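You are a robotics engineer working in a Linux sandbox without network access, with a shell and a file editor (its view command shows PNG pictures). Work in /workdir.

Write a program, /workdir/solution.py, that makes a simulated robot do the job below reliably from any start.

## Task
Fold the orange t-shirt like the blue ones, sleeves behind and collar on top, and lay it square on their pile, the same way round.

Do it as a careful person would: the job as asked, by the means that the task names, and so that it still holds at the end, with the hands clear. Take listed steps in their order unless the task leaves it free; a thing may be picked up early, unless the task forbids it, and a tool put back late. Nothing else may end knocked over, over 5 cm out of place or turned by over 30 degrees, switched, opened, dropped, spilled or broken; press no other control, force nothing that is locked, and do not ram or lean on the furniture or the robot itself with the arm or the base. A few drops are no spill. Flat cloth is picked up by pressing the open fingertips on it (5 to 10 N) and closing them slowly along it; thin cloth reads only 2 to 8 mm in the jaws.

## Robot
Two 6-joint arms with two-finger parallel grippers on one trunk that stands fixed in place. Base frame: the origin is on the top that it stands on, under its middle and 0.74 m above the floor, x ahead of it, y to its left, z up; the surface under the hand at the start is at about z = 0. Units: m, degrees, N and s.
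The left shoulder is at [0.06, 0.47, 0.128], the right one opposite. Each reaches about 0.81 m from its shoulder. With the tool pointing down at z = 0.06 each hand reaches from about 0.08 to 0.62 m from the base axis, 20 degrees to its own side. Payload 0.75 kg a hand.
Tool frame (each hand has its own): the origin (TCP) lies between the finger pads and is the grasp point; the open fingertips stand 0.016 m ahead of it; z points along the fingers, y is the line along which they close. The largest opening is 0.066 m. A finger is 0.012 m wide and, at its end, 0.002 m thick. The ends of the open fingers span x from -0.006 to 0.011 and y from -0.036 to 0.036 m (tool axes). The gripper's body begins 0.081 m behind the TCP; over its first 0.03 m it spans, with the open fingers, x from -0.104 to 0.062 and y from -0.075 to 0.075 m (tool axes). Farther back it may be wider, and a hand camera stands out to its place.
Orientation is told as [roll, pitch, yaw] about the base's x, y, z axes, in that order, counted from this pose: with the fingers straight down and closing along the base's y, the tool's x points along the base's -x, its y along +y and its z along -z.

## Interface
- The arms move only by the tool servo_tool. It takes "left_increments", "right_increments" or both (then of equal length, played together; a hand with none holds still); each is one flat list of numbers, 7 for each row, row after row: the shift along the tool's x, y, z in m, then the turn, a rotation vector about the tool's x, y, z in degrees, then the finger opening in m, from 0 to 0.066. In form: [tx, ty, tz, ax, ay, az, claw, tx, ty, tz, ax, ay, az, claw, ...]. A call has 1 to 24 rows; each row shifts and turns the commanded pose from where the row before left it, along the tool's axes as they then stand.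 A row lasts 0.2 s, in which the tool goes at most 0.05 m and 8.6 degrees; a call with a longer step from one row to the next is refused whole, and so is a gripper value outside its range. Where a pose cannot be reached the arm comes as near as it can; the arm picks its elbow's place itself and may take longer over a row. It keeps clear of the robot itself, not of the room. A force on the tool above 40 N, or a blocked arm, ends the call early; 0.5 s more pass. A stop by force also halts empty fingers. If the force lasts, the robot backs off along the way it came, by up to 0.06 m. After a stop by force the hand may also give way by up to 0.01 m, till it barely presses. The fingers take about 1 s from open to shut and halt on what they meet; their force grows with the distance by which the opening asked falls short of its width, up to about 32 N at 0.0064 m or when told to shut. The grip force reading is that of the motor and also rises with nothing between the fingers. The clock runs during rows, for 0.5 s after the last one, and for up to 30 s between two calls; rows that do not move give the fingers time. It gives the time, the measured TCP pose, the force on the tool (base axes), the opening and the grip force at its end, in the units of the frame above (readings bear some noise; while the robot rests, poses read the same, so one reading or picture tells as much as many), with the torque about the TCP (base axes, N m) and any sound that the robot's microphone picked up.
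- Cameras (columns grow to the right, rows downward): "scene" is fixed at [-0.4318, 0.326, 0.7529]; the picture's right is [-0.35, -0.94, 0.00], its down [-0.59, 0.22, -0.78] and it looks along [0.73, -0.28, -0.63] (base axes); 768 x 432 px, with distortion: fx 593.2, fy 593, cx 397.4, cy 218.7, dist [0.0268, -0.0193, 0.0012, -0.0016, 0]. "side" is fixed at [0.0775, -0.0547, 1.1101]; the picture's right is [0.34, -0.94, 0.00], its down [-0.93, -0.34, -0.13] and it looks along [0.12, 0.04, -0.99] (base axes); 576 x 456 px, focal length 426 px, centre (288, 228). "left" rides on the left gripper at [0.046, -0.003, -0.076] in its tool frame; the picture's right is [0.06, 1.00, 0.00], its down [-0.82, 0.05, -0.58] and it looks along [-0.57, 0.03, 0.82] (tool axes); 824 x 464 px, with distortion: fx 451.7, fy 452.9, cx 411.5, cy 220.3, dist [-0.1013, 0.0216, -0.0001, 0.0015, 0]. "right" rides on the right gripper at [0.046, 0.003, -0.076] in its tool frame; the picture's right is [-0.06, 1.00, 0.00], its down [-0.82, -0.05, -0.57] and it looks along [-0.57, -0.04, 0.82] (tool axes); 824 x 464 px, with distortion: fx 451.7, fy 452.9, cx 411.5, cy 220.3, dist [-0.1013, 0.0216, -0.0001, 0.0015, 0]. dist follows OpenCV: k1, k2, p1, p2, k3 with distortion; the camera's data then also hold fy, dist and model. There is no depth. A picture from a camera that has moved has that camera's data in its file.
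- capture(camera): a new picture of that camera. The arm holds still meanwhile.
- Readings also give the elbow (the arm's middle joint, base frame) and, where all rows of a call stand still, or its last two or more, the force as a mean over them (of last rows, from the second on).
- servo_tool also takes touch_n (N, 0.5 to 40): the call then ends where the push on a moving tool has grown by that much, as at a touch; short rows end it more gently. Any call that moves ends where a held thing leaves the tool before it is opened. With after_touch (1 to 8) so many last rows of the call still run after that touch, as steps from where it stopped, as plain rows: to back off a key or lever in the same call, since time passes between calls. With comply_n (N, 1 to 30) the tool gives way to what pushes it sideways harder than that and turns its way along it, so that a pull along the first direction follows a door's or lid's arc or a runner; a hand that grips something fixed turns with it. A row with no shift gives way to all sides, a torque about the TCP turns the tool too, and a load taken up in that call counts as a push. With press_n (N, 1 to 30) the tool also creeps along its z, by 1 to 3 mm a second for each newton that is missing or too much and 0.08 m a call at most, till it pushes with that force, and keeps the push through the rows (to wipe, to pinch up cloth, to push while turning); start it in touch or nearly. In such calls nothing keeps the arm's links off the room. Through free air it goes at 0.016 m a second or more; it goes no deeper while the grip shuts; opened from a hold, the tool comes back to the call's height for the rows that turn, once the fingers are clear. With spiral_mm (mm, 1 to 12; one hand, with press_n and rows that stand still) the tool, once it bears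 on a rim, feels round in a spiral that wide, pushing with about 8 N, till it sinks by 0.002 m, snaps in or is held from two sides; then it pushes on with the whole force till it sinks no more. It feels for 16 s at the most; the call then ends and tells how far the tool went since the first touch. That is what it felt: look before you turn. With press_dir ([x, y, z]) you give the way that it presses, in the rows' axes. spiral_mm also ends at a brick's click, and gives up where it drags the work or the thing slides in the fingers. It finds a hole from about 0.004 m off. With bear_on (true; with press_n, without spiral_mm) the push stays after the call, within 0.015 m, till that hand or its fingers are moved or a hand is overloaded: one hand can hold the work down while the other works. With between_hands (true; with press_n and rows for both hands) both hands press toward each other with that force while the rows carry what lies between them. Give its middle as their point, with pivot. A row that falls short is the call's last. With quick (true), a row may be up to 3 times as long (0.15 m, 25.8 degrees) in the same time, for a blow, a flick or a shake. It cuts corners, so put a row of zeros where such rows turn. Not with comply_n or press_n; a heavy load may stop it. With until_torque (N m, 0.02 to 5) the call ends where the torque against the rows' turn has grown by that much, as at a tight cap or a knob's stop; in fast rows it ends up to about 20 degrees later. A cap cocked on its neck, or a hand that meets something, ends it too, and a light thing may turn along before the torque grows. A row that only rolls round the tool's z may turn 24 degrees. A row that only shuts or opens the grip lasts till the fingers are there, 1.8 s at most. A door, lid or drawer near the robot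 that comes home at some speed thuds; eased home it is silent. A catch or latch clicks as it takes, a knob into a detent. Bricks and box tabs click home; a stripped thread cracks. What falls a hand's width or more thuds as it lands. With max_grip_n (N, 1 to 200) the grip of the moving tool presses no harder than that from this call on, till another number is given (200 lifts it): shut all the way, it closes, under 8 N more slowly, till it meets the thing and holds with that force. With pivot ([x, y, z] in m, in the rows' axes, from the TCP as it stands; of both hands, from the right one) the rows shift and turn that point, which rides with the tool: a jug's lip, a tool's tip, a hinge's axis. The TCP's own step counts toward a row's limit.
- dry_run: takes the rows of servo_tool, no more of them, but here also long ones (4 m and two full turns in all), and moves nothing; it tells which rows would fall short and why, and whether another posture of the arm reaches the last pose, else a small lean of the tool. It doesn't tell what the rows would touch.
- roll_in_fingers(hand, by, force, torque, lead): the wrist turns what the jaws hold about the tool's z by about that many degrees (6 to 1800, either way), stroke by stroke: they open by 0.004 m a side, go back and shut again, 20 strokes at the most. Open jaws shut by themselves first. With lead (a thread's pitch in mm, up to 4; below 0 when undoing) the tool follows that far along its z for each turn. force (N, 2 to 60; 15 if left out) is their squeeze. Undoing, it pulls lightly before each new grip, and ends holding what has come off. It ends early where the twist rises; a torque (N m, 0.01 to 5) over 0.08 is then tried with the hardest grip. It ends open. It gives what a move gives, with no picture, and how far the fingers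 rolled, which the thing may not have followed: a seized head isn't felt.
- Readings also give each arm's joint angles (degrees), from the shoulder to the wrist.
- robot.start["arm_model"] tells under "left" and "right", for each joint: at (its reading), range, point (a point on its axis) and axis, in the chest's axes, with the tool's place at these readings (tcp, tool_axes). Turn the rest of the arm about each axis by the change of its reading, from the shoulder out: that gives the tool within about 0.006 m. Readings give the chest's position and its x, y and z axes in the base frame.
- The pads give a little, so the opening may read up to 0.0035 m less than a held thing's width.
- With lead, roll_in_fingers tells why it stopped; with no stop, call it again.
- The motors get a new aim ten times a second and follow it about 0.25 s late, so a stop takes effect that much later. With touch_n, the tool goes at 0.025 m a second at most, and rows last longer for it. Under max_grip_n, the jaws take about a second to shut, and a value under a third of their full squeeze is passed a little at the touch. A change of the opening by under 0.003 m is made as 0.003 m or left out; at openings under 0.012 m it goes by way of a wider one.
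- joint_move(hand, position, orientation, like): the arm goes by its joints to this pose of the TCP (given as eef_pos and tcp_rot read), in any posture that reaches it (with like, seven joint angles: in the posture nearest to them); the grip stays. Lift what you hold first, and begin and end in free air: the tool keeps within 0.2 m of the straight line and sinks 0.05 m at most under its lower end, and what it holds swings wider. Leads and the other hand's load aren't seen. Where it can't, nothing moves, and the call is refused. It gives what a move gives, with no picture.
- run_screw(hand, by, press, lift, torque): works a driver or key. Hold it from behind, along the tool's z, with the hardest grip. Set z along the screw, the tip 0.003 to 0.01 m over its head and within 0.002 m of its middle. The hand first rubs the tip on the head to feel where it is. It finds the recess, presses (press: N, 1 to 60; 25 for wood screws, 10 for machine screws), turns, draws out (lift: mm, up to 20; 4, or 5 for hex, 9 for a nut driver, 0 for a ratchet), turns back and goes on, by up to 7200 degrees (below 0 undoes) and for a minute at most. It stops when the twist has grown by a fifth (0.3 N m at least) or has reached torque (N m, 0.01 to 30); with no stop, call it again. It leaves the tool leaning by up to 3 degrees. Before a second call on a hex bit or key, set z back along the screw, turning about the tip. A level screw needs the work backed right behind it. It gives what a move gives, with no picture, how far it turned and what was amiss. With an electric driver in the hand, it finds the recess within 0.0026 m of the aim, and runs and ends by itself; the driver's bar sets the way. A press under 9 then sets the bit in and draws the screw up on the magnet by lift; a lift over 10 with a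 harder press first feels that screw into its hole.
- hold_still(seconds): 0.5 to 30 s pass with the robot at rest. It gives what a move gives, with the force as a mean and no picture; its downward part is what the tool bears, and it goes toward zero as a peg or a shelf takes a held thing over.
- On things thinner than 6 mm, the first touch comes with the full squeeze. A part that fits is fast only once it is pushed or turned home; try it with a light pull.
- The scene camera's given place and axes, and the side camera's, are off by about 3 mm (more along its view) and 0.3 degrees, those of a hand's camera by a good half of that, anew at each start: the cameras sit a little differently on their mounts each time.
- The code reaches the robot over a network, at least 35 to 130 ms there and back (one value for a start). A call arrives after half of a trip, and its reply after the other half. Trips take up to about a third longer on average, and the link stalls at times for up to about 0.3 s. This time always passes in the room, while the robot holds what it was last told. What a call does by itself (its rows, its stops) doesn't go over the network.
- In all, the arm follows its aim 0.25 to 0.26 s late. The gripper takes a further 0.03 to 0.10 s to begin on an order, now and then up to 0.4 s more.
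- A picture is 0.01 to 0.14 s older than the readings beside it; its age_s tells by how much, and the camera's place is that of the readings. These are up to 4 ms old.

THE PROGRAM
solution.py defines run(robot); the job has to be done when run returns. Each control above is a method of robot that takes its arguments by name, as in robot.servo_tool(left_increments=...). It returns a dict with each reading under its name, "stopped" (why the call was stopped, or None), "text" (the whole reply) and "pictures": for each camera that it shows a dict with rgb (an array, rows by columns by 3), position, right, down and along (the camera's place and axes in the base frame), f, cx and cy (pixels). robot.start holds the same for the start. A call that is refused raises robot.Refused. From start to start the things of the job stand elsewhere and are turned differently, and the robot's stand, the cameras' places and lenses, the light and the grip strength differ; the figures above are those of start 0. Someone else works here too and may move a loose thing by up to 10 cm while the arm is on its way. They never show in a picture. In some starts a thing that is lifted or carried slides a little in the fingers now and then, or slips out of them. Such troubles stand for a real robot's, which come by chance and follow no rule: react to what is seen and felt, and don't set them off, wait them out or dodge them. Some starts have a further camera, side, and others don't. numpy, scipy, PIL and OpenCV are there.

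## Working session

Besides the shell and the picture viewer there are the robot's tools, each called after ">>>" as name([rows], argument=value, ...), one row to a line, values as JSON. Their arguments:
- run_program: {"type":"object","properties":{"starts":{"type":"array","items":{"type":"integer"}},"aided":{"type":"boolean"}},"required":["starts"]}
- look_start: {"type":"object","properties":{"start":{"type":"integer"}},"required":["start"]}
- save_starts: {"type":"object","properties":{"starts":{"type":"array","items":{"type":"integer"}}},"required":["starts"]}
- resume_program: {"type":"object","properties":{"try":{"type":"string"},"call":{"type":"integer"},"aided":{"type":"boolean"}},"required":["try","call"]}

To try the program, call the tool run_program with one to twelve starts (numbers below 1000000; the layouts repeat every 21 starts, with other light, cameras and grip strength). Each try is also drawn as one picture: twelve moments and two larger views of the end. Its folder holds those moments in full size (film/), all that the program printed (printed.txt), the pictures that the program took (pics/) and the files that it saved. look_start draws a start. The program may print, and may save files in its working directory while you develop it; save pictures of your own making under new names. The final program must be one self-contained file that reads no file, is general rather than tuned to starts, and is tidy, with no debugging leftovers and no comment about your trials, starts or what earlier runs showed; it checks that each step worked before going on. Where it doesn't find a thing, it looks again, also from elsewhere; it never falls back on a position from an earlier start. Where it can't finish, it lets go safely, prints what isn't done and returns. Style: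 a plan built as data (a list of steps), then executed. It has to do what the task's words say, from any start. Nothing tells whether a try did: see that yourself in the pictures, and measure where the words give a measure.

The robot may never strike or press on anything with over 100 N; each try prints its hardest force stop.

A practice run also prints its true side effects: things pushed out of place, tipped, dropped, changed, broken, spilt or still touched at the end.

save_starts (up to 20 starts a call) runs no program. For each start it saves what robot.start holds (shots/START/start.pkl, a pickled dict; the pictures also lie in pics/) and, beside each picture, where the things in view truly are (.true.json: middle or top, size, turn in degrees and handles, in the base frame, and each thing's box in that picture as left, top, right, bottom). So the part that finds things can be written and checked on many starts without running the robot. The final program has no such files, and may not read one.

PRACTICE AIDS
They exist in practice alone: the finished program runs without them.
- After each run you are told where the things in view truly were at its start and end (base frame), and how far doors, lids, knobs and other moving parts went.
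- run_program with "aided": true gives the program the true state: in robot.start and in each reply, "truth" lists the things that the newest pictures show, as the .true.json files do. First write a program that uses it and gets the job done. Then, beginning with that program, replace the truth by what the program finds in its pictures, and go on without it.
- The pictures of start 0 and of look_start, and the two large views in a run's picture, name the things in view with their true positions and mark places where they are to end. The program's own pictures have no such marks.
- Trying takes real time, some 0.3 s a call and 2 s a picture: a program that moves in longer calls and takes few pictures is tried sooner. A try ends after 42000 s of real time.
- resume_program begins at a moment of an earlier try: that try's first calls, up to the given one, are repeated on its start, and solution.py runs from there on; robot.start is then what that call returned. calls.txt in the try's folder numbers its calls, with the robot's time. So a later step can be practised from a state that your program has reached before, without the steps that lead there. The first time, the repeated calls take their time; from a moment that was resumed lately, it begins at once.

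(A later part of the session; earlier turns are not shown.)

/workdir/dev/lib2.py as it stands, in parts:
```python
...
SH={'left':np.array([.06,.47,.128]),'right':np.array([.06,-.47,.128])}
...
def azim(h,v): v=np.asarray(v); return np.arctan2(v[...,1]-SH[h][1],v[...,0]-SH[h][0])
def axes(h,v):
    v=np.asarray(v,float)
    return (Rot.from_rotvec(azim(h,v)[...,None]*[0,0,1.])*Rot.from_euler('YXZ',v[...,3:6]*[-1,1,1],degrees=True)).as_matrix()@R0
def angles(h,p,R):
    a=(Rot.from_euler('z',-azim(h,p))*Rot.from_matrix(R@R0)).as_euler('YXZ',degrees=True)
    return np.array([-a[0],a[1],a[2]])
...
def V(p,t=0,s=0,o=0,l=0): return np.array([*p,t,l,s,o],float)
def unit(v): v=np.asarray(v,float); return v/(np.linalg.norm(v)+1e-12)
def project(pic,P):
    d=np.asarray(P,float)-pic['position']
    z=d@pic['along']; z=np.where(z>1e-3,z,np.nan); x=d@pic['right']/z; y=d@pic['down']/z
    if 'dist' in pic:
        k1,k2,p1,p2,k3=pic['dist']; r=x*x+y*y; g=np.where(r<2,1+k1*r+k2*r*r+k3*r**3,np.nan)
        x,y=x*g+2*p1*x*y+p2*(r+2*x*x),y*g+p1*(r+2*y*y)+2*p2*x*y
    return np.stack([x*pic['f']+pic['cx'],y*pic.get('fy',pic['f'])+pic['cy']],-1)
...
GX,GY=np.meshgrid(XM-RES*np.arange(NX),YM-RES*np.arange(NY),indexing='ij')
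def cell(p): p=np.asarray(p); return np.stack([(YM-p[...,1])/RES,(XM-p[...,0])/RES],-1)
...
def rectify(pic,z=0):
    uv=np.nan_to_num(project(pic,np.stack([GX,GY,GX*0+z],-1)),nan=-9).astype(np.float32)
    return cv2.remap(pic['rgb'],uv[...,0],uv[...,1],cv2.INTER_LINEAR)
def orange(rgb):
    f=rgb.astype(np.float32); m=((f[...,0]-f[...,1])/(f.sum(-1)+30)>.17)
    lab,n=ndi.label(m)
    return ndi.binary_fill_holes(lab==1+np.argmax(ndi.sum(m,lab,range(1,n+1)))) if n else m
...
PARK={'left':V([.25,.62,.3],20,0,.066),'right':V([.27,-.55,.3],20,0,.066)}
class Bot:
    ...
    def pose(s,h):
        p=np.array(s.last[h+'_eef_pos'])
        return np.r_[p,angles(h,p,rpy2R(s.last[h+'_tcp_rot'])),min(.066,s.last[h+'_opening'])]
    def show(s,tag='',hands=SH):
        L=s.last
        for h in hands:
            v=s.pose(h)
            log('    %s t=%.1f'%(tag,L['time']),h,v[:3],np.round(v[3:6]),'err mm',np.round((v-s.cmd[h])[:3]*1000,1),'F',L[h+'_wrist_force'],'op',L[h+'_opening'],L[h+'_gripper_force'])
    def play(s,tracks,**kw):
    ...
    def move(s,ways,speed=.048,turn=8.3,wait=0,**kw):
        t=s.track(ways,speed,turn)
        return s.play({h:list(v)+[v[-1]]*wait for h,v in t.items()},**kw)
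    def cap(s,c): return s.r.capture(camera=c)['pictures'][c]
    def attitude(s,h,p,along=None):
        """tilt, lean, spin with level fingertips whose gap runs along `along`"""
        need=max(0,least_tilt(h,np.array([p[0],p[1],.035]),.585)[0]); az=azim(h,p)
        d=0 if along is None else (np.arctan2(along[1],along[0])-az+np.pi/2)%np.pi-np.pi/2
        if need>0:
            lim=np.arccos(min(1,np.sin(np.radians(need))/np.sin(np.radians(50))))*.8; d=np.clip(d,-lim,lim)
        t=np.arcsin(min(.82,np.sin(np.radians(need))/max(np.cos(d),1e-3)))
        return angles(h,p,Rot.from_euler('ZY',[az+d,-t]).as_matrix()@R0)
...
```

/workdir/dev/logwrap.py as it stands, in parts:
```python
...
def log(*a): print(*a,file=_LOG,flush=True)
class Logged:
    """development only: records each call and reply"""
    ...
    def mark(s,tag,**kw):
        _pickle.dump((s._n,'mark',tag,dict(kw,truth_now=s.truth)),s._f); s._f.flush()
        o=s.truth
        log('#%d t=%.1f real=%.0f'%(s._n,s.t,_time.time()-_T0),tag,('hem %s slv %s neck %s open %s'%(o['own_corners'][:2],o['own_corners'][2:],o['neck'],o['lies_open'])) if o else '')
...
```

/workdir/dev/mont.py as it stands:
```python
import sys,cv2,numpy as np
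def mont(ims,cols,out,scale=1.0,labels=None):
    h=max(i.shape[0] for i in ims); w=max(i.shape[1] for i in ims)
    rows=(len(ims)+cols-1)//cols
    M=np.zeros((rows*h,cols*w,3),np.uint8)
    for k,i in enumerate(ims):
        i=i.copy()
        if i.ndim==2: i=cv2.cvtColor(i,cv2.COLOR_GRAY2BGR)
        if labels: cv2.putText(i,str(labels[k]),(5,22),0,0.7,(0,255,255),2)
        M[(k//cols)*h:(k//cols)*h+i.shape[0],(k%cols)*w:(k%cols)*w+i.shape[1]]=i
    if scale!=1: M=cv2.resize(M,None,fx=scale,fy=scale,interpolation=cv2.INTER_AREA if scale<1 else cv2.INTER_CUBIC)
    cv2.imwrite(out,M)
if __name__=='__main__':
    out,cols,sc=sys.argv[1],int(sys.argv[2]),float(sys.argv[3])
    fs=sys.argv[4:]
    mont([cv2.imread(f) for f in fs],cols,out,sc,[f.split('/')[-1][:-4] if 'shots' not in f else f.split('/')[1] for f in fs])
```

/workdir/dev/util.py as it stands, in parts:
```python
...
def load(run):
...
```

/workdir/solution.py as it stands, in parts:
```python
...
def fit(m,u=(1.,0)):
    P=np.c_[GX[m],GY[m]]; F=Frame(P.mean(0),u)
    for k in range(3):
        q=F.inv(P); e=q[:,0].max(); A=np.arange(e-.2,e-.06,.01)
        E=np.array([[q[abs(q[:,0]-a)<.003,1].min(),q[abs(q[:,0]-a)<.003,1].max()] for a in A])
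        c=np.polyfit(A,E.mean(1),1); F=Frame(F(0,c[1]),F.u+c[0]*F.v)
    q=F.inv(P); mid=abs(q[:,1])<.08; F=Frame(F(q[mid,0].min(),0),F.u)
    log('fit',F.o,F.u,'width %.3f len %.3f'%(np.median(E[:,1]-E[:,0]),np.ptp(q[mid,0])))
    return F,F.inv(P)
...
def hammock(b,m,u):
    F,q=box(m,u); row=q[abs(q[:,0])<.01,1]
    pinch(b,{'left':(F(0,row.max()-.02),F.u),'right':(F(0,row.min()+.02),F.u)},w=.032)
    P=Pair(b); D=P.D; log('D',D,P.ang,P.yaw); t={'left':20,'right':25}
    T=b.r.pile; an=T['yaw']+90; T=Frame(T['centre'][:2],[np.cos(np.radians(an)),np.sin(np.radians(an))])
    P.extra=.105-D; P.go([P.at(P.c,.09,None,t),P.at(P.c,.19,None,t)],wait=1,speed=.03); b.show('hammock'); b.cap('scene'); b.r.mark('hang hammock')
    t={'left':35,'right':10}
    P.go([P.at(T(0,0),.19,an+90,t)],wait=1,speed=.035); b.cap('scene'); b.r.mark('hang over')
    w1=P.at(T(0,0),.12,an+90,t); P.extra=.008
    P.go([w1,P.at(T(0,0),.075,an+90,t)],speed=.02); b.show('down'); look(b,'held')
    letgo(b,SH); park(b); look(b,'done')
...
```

```bash
cd /workdir; cat > dev/lib4.py <<'E'
def look(b,tag):
    pic=b.cap('side'); b.cap('scene'); b.r.mark(tag); b.mask=orange(rectify(pic,.004)); return b.mask
class Frame:
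    def __init__(s,o,u):
        s.o=np.array(o[:2],float); s.u=unit(u) if np.ndim(u) else np.array([np.cos(np.radians(u)),np.sin(np.radians(u))]); s.v=np.array([-s.u[1],s.u[0]]); s.ang=np.degrees(np.arctan2(s.u[1],s.u[0]))
    def __call__(s,a,b): return s.o+a*s.u+b*s.v
    def inv(s,P): P=np.asarray(P)-s.o; return np.stack([P@s.u,P@s.v],-1)
def pts(m): return np.c_[GX[m],GY[m]]
def fit(m,u=(1.,0)):
    P=pts(m); F=Frame(P.mean(0),u)
    for k in range(3):
        q=F.inv(P); e=q[:,0].max(); A=np.arange(e-.2,e-.06,.01)
        E=np.array([[q[abs(q[:,0]-a)<.003,1].min(),q[abs(q[:,0]-a)<.003,1].max()] for a in A])
        c=np.polyfit(A,E.mean(1),1); F=Frame(F(0,c[1]),F.u+c[0]*F.v)
    q=F.inv(P); mid=abs(q[:,1])<.08; F=Frame(F(q[mid,0].min(),0),F.u)
    log('fit',F.o,F.u,'width %.3f len %.3f'%(np.median(E[:,1]-E[:,0]),np.ptp(q[mid,0])))
    return F,F.inv(P)
def span(q,a=None,b=None):
    r=q[abs(q[:,0]-a)<.003,1] if b is None else q[abs(q[:,1]-b)<.003,0]
    return np.array([r.min(),r.max()]) if len(r) else np.array([np.nan,np.nan])
def wrap(a): return (a+180)%360-180
def park(b,hands=SH): b.move({h:[PARK[h]] for h in hands})
def tip(h,v): return v[:3]+axes(h,v)@[.0025,0,.016]
def offset(pic,mask,p,z):
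    n,k=45,22; d=np.arange(-n,n+1)*.001; X,Y=np.meshgrid(p[0]+d,p[1]+d,indexing='ij')
    uv=np.nan_to_num(project(pic,np.stack([X,Y,X*0+z],-1)),nan=-9).astype(np.float32)
    f=cv2.remap(pic['rgb'],uv[...,0],uv[...,1],cv2.INTER_LINEAR).astype(np.float32); t=f.sum(-1)
    on=(f[...,0]-f[...,1])/(t+30)>.17; off=~on&(t>170); s=(on*1.-off).astype(np.float32)*np.exp(-((X-p[0])**2+(Y-p[1])**2)/.04**2).astype(np.float32)
    d=np.arange(-n-k,n+k+1)*.001; X,Y=np.meshgrid(p[0]+d,p[1]+d,indexing='ij'); c=cell(np.stack([X,Y],-1)).astype(np.float32)
    ref=cv2.remap(mask.astype(np.float32),c[...,0],c[...,1],cv2.INTER_LINEAR)*2-1
    sc=cv2.matchTemplate(ref,s,cv2.TM_CCORR); d=np.arange(-k,k+1.); sc-=.5*(d[:,None]**2+d[None]**2)
    i=np.unravel_index(np.argmax(sc),sc.shape); e=-(np.array(i)-k)*.001
    log('    offset',e*1000,'agree %.2f'%(sc.max()/(np.abs(s).sum()+1))); return e
def pinch(s,goals,force=10,z=0.):
    """goals: hand -> (point, ridge direction or None, opening, least tilt)"""
    near={}; aim={}
    for h,(p,ridge,w,t) in goals.items():
        g=np.r_[p[:2],0,s.attitude(h,p,ridge),w]
        if ridge is None: g[3]=max(g[3],t)
        g[:3]+=np.r_[p[:2],z+.03]-tip(h,g); near[h]=g; aim[h]=np.array(p[:2])
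    s.move({h:[np.r_[g[:2],max(.1,min(.18,s.cmd[h][2])),g[3:]],g] for h,g in near.items()})
    for h in near: aim[h]=aim[h]+offset(s.cap(h),s.mask,aim[h],z+.004)
    for k in range(3):
        e={h:aim[h]-tip(h,s.pose(h))[:2] for h in near}; log('    aim',{h:v*1000 for h,v in e.items()})
        if max(np.linalg.norm(v) for v in e.values())<.0025: break
        s.play({h:[s.cmd[h]+np.r_[e[h],-.005,0,0,0,0]] for h in near})
    s.move({h:[s.cmd[h]-[0,0,tip(h,s.pose(h))[2]-z+.003,0,0,0,0]] for h in near},speed=.015)
    for k in range(5):
        step={}
        for h in near:
            F=s.last[h+'_wrist_force'][2]; r=np.hypot(*(s.cmd[h][:2]-SH[h][:2]))
            if F<force-2.5: step[h]=[s.cmd[h]-[0,0,np.clip((force-F)*r*r/280+.001,.003,.012),0,0,0,0]]
        if not step: break
        s.play(step)
    log('    landed',{h:(aim[h]-tip(h,s.pose(h))[:2])*1000 for h in near},k)
    for h in near: s.cap(h)
    s.play({h:[np.r_[s.cmd[h][:6],0]] for h in near},max_grip_n=30); s.show('shut',near)
    s.floor={h:s.pose(h)[2] for h in near}
    s.play({h:[np.r_[s.cmd[h][:2],s.floor[h]+.02,s.cmd[h][3:]]] for h in near}); s.show('lifted',near)
    return all(s.last[h+'_opening']>.0005 for h in near)
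def letgo(b,hands,w=.025):
    b.play({h:[np.r_[b.cmd[h][:6],w]] for h in hands})
    b.move({h:[b.cmd[h]+np.r_[-axes(h,b.cmd[h])[:,2]*.04+[0,0,.06],0,0,0,0]] for h in hands},speed=.03)
class Pair:
    def __init__(s,b):
        s.b=b; d=(b.pose('left')-b.pose('right'))[:2]; s.D=np.linalg.norm(d); s.ang=np.degrees(np.arctan2(d[1],d[0]))-90; s.extra=0
        s.yaw={h:b.cmd[h][5]+np.degrees(azim(h,b.cmd[h]))-s.ang for h in SH}
        s.F=Frame((b.pose('left')+b.pose('right'))[:2]/2,s.ang)
    def at(s,F,a,z,tilt=(0,0)):
        out={}
        for h,sg,t in zip(SH,(1,-1),tilt):
            p=F(a,sg*(s.D+s.extra)/2); out[h]=V([*p,z],t,wrap(s.yaw[h]+F.ang-np.degrees(azim(h,p))))
        return out
    def go(s,ways,**kw): return s.b.move({h:[w[h] for w in ways] for h in SH},**kw)
    def gap(s): return np.linalg.norm((s.b.pose('left')-s.b.pose('right'))[:3])
def turned(h,g,p,z,rot=None):
    R=axes(h,g) if rot is None else Rot.from_rotvec(rot,degrees=True).as_matrix()@axes(h,g)
    q=np.r_[p,z]; v=np.r_[q,angles(h,q,R),g[6]]; v[5]=g[5]+wrap(v[5]-g[5]); v[:3]+=q-tip(h,v); return v
def flip(b,F,sg,jobs):
    """jobs: hand -> (a, b, end b, apex height, end height, end roll, ridge, opening)"""
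    ok=pinch(b,{h:(F(j[0],sg*j[1]),j[6],j[7],0) for h,j in jobs.items()}); ways={}
    for h,(a,b0,b1,top,end,roll,_,_) in jobs.items():
        g=b.cmd[h]; p=tip(h,g)[:2]; d=sg*(b1-b0)*F.v; ax=np.r_[F.u,0]*sg
        ways[h]=[turned(h,g,p+d*t,z,ax*roll*r) for t,z,r in ((.35,top*.85+.01,0),(.55,top+.005,.3),(.8,(top+end)/2+.005,.7),(1,end,1))]
    b.move(ways,speed=.025); b.show('flipped',jobs); b.cap('scene'); b.r.mark('hang flip'); letgo(b,list(jobs),.02); park(b,list(jobs))
def sleeve_point(m,F,sg):
    q=F.inv(pts(m)); s=q[(q[:,0]<.2)]; e=(s[:,1]*sg).max(); s=s[s[:,1]*sg>e-.04]; return s[:,0].mean(),(s[:,1]*sg).mean()
def hem_point(m,F,sg,inset=.017):
    q=F.inv(pts(m)); e=span(q,b=sg*.11)[1]; return e-.02,(span(q,a=e-.025)*sg).max()-inset
def sides(b,m,W=.09,loss=.035):
    F,q=fit(m)
    def hem(m,sg): a,bb=hem_point(m,F,sg); log('hem',a,bb); return (a,bb,.058,.055,.018,35,F.u,.028)
    def slv(m,sg): a,bb=sleeve_point(m,F,sg); log('sleeve',a,bb); return (a,bb,2*W-bb+loss,bb-W-.01,.02,0,None,.034)
    flip(b,F,-1,{'left':hem(m,-1),'right':slv(m,-1)}); m=look(b,'right side')
    flip(b,F,1,{'left':hem(m,1)}); m=look(b,'left hem')
    flip(b,F,1,{'left':slv(m,1)}); m=look(b,'strip')
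    q=F.inv(pts(m)); log('strip',np.array([span(q,a=a) for a in np.arange(.04,.4,.04)]).T)
    return F,m
def half(b,F,m,Lf=.222):
    q=F.inv(pts(m)); e=np.mean([span(q,b=x)[1] for x in(-.05,0,.05)]); c=span(q,a=e-.025).mean(); S=.063
    pinch(b,{'left':(F(span(q,b=c+S)[1]-.022,c+S),None,.034,20),'right':(F(span(q,b=c-S)[1]-.022,c-S),None,.034,35)})
    P=Pair(b); P.extra=.012; a0=e-.022; a1=2*Lf-a0+.02; R=a0-Lf; c=span(q,a=.06).mean(); G=Frame(F(0,c),F.u)
    P.go([P.at(G,a0-.45*R,.55*R+.03,(20,35)),P.at(G,Lf-.02,R+.01,(20,35)),P.at(G,a1+.04,.085,(15,40)),P.at(G,a1,.042,(10,45))],speed=.03); b.show('folded')
    letgo(b,SH); park(b); m=look(b,'package'); return m
def carry(b,F,m):
    q=F.inv(pts(m)); c=np.mean([span(q,a=a).mean() for a in(.06,.1,.15)]); F=Frame(F(span(q,b=c+.055)[0]/2+span(q,b=c-.055)[0]/2,c),F.u); q=F.inv(pts(m)); L=span(q,b=0)[1]; S=.066; a=.04
    log('package',L,np.array([span(q,a=a) for a in np.arange(.03,.22,.03)]).T)
    pinch(b,{'left':(F(a,S),None,.044,10),'right':(F(a,-S),None,.044,45)},force=12)
    P=Pair(b); P.extra=.012; h=L-a
    T=b.r.pile; T=Frame(T['centre'],T['yaw']+90)
    P.go([P.at(P.F,.07,.11,(15,40)),P.at(P.F,.14,h+.10,(25,35))],speed=.03,wait=1); b.show('hang'); b.cap('scene'); b.r.mark('hang package')
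    t=(45,10); P.go([P.at(T,-.108,h+.10,t)],speed=.03,wait=2); b.cap('scene'); b.r.mark('hang over')
    P.go([P.at(T,-.108,h+.042+.005,t),P.at(T,-.108+h*.7,.042+h*.3+.03,t),P.at(T,-.115+h,.042+.032,t)],speed=.025); b.show('end'); b.cap('scene'); b.r.mark('hang end')
    letgo(b,SH); park(b); return look(b,'done')
E
cat > dev/e14.py <<'E'
def run(robot):
    robot=Logged(robot); b=Bot(robot); b.cmd={h:PARK[h].copy() for h in SH}
    m=look(b,'begin'); F,q=fit(m,(-1,0)); S=.135
    pinch(b,{'left':(F(span(q,b=-S)[0]+.02,-S),F.v,.034,0),'right':(F(span(q,b=S)[0]+.02,S),F.v,.034,0)})
    P=Pair(b); P.extra=.025; G=Frame([.13,.2],-6)
    P.go([P.at(P.F,-.06,.2),P.at(G,.36,.41,(20,0))]); log('gap',P.gap(),P.D)
    P.go([P.at(G,.34,.35,(20,0)),P.at(G,.1,.085,(5,0)),P.at(G,.05,.03)],speed=.04); b.show('laid')
    letgo(b,SH); park(b); m=look(b,'flat')
    F,m=sides(b,m); m=half(b,F,m); carry(b,F,m)
E
cat dev/logwrap.py dev/lib2.py dev/lib4.py dev/e14.py > solution.py; python3 -m py_compile solution.py
cat > dev/fake.py <<'E'
"""dry check of solution.py: a kinematic stand-in that replays still pictures"""
import sys,os; sys.path.insert(0,'/workdir/dev')
from util import *
from scipy.spatial.transform import Rotation as Rot
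R0=np.diag([-1.,1,-1])
class Fake:
    class Refused(Exception): pass
    def __init__(s,run,n):
        L=load(run); s.pics={}; s.rep={}
        for k,name,kw,d in L:
            if k>n: break
            if name!='mark': s.pics.update(d.get('pictures') or {}); s.rep.update(d)
        s.start=dict(s.rep,pictures=s.pics); s.P={h:(np.array(s.rep[h+'_eef_pos']),Rot.from_euler('xyz',s.rep[h+'_tcp_rot'],degrees=True).as_matrix()@R0) for h in('left','right')}
    def capture(s,camera): return dict(s.rep,pictures={camera:s.pics[camera]},text='')
    def dry_run(s,**kw): return {'text':'every row is in reach','stopped':None}
    def servo_tool(s,**kw):
        r=dict(s.rep,text='',stopped=None,pictures={})
        for h in s.P:
            if h+'_increments' not in kw: continue
            p,R=s.P[h]; rows=np.reshape(kw[h+'_increments'],(-1,7)); k=3 if kw.get('quick') else 1
            assert np.isfinite(rows).all() and np.linalg.norm(rows[:,:3],axis=1).max()<=.05*k and np.linalg.norm(rows[:,3:6],axis=1).max()<=8.6*k,rows
            for w in rows: p=p+R@w[:3]; R=R@Rot.from_rotvec(w[3:6],degrees=True).as_matrix()
            s.P[h]=p,R; r[h+'_eef_pos']=list(p); r[h+'_tcp_rot']=list(Rot.from_matrix(R@R0).as_euler('xyz',degrees=True)); r[h+'_opening']=max(.003,w[6]); r[h+'_wrist_force']=[0,0,12. if p[2]<.03 else 0]; r[h+'_gripper_force']=30
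        r['time']=s.rep['time']+.5+.2*len(rows); s.rep=r; return r
if __name__=='__main__':
    os.makedirs('/tmp/999_start0',exist_ok=True); f=Fake('/workdir/'+sys.argv[1],int(sys.argv[2])); os.chdir('/tmp/999_start0'); sys.path.insert(0,'/workdir'); import solution; solution.run(f)
E
python3 dev/fake.py runs/007_start7 81; tail -3 /tmp/999_start0/log.txt | cut -c1-150
```

```text
  !! #86 servo_tool: 
    lifted t=232.5 left [0.321 0.276 0.041] [11.  0.  0.] err mm [ 3.7 -2.4  7.6] F [0, 0, 0] op 0.003 30
    lifted t=232.5 right [0.217 0.183 0.033] [45. -0.  0.] err mm [-1.6  1.8  3.3] F [0, 0, 0] op 0.003 30
Traceback (most recent call last):
  File "/workdir/dev/fake.py", line 26, in <module>
    os.makedirs('/tmp/999_start0',exist_ok=True); f=Fake('/workdir/'+sys.argv[1],int(sys.argv[2])); os.chdir('/tmp/999_start0'); sys.path.insert(0,'/workdir'); import solution; solution.run(f)
                                                                                                                                                                                 ~~~~~~~~~~~~^^^
  File "/workdir/solution.py", line 275, in run
    F,m=sides(b,m); m=half(b,F,m); carry(b,F,m)
                                   ~~~~~^^^^^^^
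  File "/workdir/solution.py", line 262, in carry
    T=b.r.pile; T=Frame(T['centre'],T['yaw']+90)
      ^^^^^^^^
  File "/workdir/solution.py", line 24, in __getattr__
    f=getattr(s._r,name)
AttributeError: 'Fake' object has no attribute 'pile'
```

```bash
cd /workdir && cat dev/logwrap.py && cat dev/lib2.py
```

```text
import pickle as _pickle, time as _time, os as _os
_LOG=open('log.txt','w'); _T0=_time.time()
START_NO=int(_os.getcwd().split('start')[-1].split('_')[0]) if 'start' in _os.getcwd() else 0
def log(*a): print(*a,file=_LOG,flush=True)
class Logged:
    """development only: records each call and reply"""
    STD=('time:','left_','right_','chest','left joints','right joints','stops so far')
    def __init__(s,r): s._r=r; s.start=r.start; s.Refused=r.Refused; s._n=0; s._f=open('log.pkl','wb'); s.truth=None; s.t=0; s._w('start',{},r.start)
    def _w(s,name,kw,rep):
        d={k:v for k,v in rep.items() if k!='pictures'}
        if rep.get('pictures'):
            import cv2
            d['pictures']={c:{k:(v if k!='rgb' else cv2.imencode('.png',v)[1]) for k,v in p.items()} for c,p in rep['pictures'].items()}
        for o in rep.get('truth') or []:
            if 'orange' in o['name']: s.truth=o
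            if 'blue' in o['name'] and o['centre'][2]>.02: s.pile=o
        s.t=rep.get('time',s.t)
        _pickle.dump((s._n,name,kw,d),s._f); s._f.flush()
    def mark(s,tag,**kw):
        _pickle.dump((s._n,'mark',tag,dict(kw,truth_now=s.truth)),s._f); s._f.flush()
        o=s.truth
        log('#%d t=%.1f real=%.0f'%(s._n,s.t,_time.time()-_T0),tag,('hem %s slv %s neck %s open %s'%(o['own_corners'][:2],o['own_corners'][2:],o['neck'],o['lies_open'])) if o else '')
    def __getattr__(s,name):
        f=getattr(s._r,name)
        def g(**kw):
            try: rep=f(**kw)
            except s.Refused as e:
                log('  #%d %s REFUSED %s'%(s._n+1,name,e)); raise
            s._n+=1; s._w(name,kw,rep)
            ex=[l for l in rep['text'].split('\n') if not l.startswith(s.STD)]
            if ex and name!='capture': log('  !! #%d %s: %s'%(s._n,name,' | '.join(ex)))
            return rep
        return g
import numpy as np, cv2
from scipy.spatial.transform import Rotation as Rot
from scipy import ndimage as ndi
np.set_printoptions(precision=3,suppress=True,linewidth=200)
cv2.setNumThreads(1)
R0=np.diag([-1.,1,-1])
SH={'left':np.array([.06,.47,.128]),'right':np.array([.06,-.47,.128])}
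UP,FORE,HAND=np.hypot(.3,.0596),.3,.2
def rpy2R(r): return Rot.from_euler('xyz',r,degrees=True).as_matrix()@R0
def azim(h,v): v=np.asarray(v); return np.arctan2(v[...,1]-SH[h][1],v[...,0]-SH[h][0])
def axes(h,v):
    v=np.asarray(v,float)
    return (Rot.from_rotvec(azim(h,v)[...,None]*[0,0,1.])*Rot.from_euler('YXZ',v[...,3:6]*[-1,1,1],degrees=True)).as_matrix()@R0
def angles(h,p,R):
    a=(Rot.from_euler('z',-azim(h,p))*Rot.from_matrix(R@R0)).as_euler('YXZ',degrees=True)
    return np.array([-a[0],a[1],a[2]])
def least_tilt(h,P,reach=.59):
    P=np.atleast_2d(P); t=np.radians(np.arange(-20,121,.5))
    r=np.hypot(*(P[:,:2]-SH[h][:2]).T)[:,None]-HAND*np.sin(t); z=P[:,2:3]-SH[h][2]+HAND*np.cos(t)
    d=np.hypot(r,z); fore=np.arctan2(z,r)-np.arccos(np.clip((FORE**2+d*d-UP**2)/(2*FORE*d),-1,1))
    bad=np.maximum((d-reach)*500,np.degrees(fore-t)+90-120)
    return np.degrees(t[np.argmin(np.maximum(bad,0)+t*1e-3,1)])
def V(p,t=0,s=0,o=0,l=0): return np.array([*p,t,l,s,o],float)
def unit(v): v=np.asarray(v,float); return v/(np.linalg.norm(v)+1e-12)
def project(pic,P):
    d=np.asarray(P,float)-pic['position']
    z=d@pic['along']; z=np.where(z>1e-3,z,np.nan); x=d@pic['right']/z; y=d@pic['down']/z
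    if 'dist' in pic:
        k1,k2,p1,p2,k3=pic['dist']; r=x*x+y*y; g=np.where(r<2,1+k1*r+k2*r*r+k3*r**3,np.nan)
        x,y=x*g+2*p1*x*y+p2*(r+2*x*x),y*g+p1*(r+2*y*y)+2*p2*x*y
    return np.stack([x*pic['f']+pic['cx'],y*pic.get('fy',pic['f'])+pic['cy']],-1)
RES=.002; XM,YM=.66,.6; NX,NY=380,560
GX,GY=np.meshgrid(XM-RES*np.arange(NX),YM-RES*np.arange(NY),indexing='ij')
def cell(p): p=np.asarray(p); return np.stack([(YM-p[...,1])/RES,(XM-p[...,0])/RES],-1)
def place(c): c=np.asarray(c,float); return np.stack([XM-c[...,1]*RES,YM-c[...,0]*RES],-1)
def rectify(pic,z=0):
    uv=np.nan_to_num(project(pic,np.stack([GX,GY,GX*0+z],-1)),nan=-9).astype(np.float32)
    return cv2.remap(pic['rgb'],uv[...,0],uv[...,1],cv2.INTER_LINEAR)
def orange(rgb):
    f=rgb.astype(np.float32); m=((f[...,0]-f[...,1])/(f.sum(-1)+30)>.17)
    lab,n=ndi.label(m)
    return ndi.binary_fill_holes(lab==1+np.argmax(ndi.sum(m,lab,range(1,n+1)))) if n else m
def outline(m): return place(max(cv2.findContours(m.astype(np.uint8),cv2.RETR_EXTERNAL,cv2.CHAIN_APPROX_NONE)[0],key=len)[:,0])
def inward(m,p,d=.018,r=.035):
    w=m&(np.hypot(GX-p[0],GY-p[1])<r)
    if not w.any(): return np.array(p[:2]),np.array([1.,0])
    u=unit([GX[w].mean()-p[0],GY[w].mean()-p[1]]); return np.array(p[:2])+u*d,u
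PARK={'left':V([.25,.62,.3],20,0,.066),'right':V([.27,-.55,.3],20,0,.066)}
class Bot:
    def __init__(s,robot):
        s.r=robot; s.last=robot.start; s.cmd={h:s.pose(h) for h in SH}
    def pose(s,h):
        p=np.array(s.last[h+'_eef_pos'])
        return np.r_[p,angles(h,p,rpy2R(s.last[h+'_tcp_rot'])),min(.066,s.last[h+'_opening'])]
    def show(s,tag='',hands=SH):
        L=s.last
        for h in hands:
            v=s.pose(h)
            log('    %s t=%.1f'%(tag,L['time']),h,v[:3],np.round(v[3:6]),'err mm',np.round((v-s.cmd[h])[:3]*1000,1),'F',L[h+'_wrist_force'],'op',L[h+'_opening'],L[h+'_gripper_force'])
    def play(s,tracks,**kw):
        n=max(len(t) for t in tracks.values()); rows={}
        for h,t in tracks.items():
            t=np.array([s.cmd[h]]+list(t)+[t[-1]]*(n-len(t))); R=Rot.from_matrix(axes(h,t))
            rows[h]=np.c_[R[:-1].inv().apply(np.diff(t[:,:3],axis=0)),(R[:-1].inv()*R[1:]).as_rotvec(degrees=True),np.clip(t[1:,6],0,.066)]
            s.cmd[h]=t[-1]
        for k in range(0,n,24):
            s.last=s.r.servo_tool(**{h+'_increments':rows[h][k:k+24].ravel().tolist() for h in rows},**kw)
            if s.last['stopped'] or 'out of reach' in s.last['text']:
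                for h in rows: s.cmd[h]=np.r_[s.pose(h)[:6],s.cmd[h][6]]
                return False
        return True
    def track(s,ways,speed=.048,turn=8.3):
        P={h:np.array([s.cmd[h]]+[np.array(w,float) for w in ws]) for h,ws in ways.items()}
        m=max(len(p) for p in P.values())-1; u=np.linspace(0,m,m*30+1)
        D={h:np.stack([np.interp(u,np.arange(len(p)),p[:,i]) for i in range(7)],1) for h,p in P.items()}
        cost=np.zeros(len(u)-1)
        for h,d in D.items():
            d[1:,3]=np.maximum(d[:,3],least_tilt(h,d))[1:]
            R=Rot.from_matrix(axes(h,d))
            cost=np.max([cost,np.linalg.norm(np.diff(d[:,:3],axis=0),axis=1)/speed,np.degrees((R[:-1].inv()*R[1:]).magnitude())/turn,np.abs(np.diff(d[:,6]))/.022],0)
        c=np.r_[0,np.cumsum(cost+1e-9)]
        if c[-1]>2: w=np.ones(int(np.ceil(c[-1]+1.0))); w[0]=w[-1]=.5
        else: w=np.ones(max(1,int(np.ceil(c[-1]))))
        at=np.cumsum(w)/w.sum()*c[-1]
        return {h:np.stack([np.interp(at,c,d[:,i]) for i in range(7)],1) for h,d in D.items()}
    def move(s,ways,speed=.048,turn=8.3,wait=0,**kw):
        t=s.track(ways,speed,turn)
        return s.play({h:list(v)+[v[-1]]*wait for h,v in t.items()},**kw)
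    def cap(s,c): return s.r.capture(camera=c)['pictures'][c]
    def attitude(s,h,p,along=None):
        """tilt, lean, spin with level fingertips whose gap runs along `along`"""
        need=max(0,least_tilt(h,np.array([p[0],p[1],.035]),.585)[0]); az=azim(h,p)
        d=0 if along is None else (np.arctan2(along[1],along[0])-az+np.pi/2)%np.pi-np.pi/2
        if need>0:
            lim=np.arccos(min(1,np.sin(np.radians(need))/np.sin(np.radians(50))))*.8; d=np.clip(d,-lim,lim)
        t=np.arcsin(min(.82,np.sin(np.radians(need))/max(np.cos(d),1e-3)))
        return angles(h,p,Rot.from_euler('ZY',[az+d,-t]).as_matrix()@R0)
    def pinch(s,goals,w=.04,force=11,look=True):
        near={}
        for h,(p,along) in goals.items():
            g=np.r_[p[:2],0,s.attitude(h,p,along),w]; g[:3]+=-axes(h,g)[:,2]*.016+[0,0,.012]; near[h]=g
        s.move({h:[np.r_[g[:2],max(.13,min(.2,s.cmd[h][2])),g[3:]],g+[0,0,.05,0,0,0,0]] for h,g in near.items()})
        for h in near:
            if look: s.cap(h)
            near[h][:2]-=.7*(s.pose(h)-s.cmd[h])[:2]
        s.move({h:[g-[0,0,.008,0,0,0,0]] for h,g in near.items()},speed=.02)
        for k in range(5):
            s.show('press',near); step={}
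            for h in near:
                F=s.last[h+'_wrist_force'][2]; r=np.hypot(*(s.cmd[h]-np.r_[SH[h],0,0,0,0])[:2])
                if F<force-2.5: step[h]=[s.cmd[h]-[0,0,np.clip((force-F)*r*r/280+.001,.003,.014),0,0,0,0]]
            if not step: break
            s.play(step)
        s.play({h:[np.r_[s.cmd[h][:6],0]] for h in near}); s.show('shut',near)
        s.move({h:[s.cmd[h]+[0,0,.06,0,0,0,0]] for h in near},speed=.03); s.show('lifted',near)
        return all(s.last[h+'_opening']>.0005 for h in near)
    def release(s,hands,w=.035):
        s.play({h:[np.r_[s.cmd[h][:6],w]] for h in hands})
        s.move({h:[s.cmd[h]+np.r_[-axes(h,s.cmd[h])[:,2]*.05+[0,0,.04],0,0,0,0],s.cmd[h]+np.r_[-axes(h,s.cmd[h])[:,2]*.08+[0,0,.12],0,0,0,0],PARK[h]] for h in hands})
```

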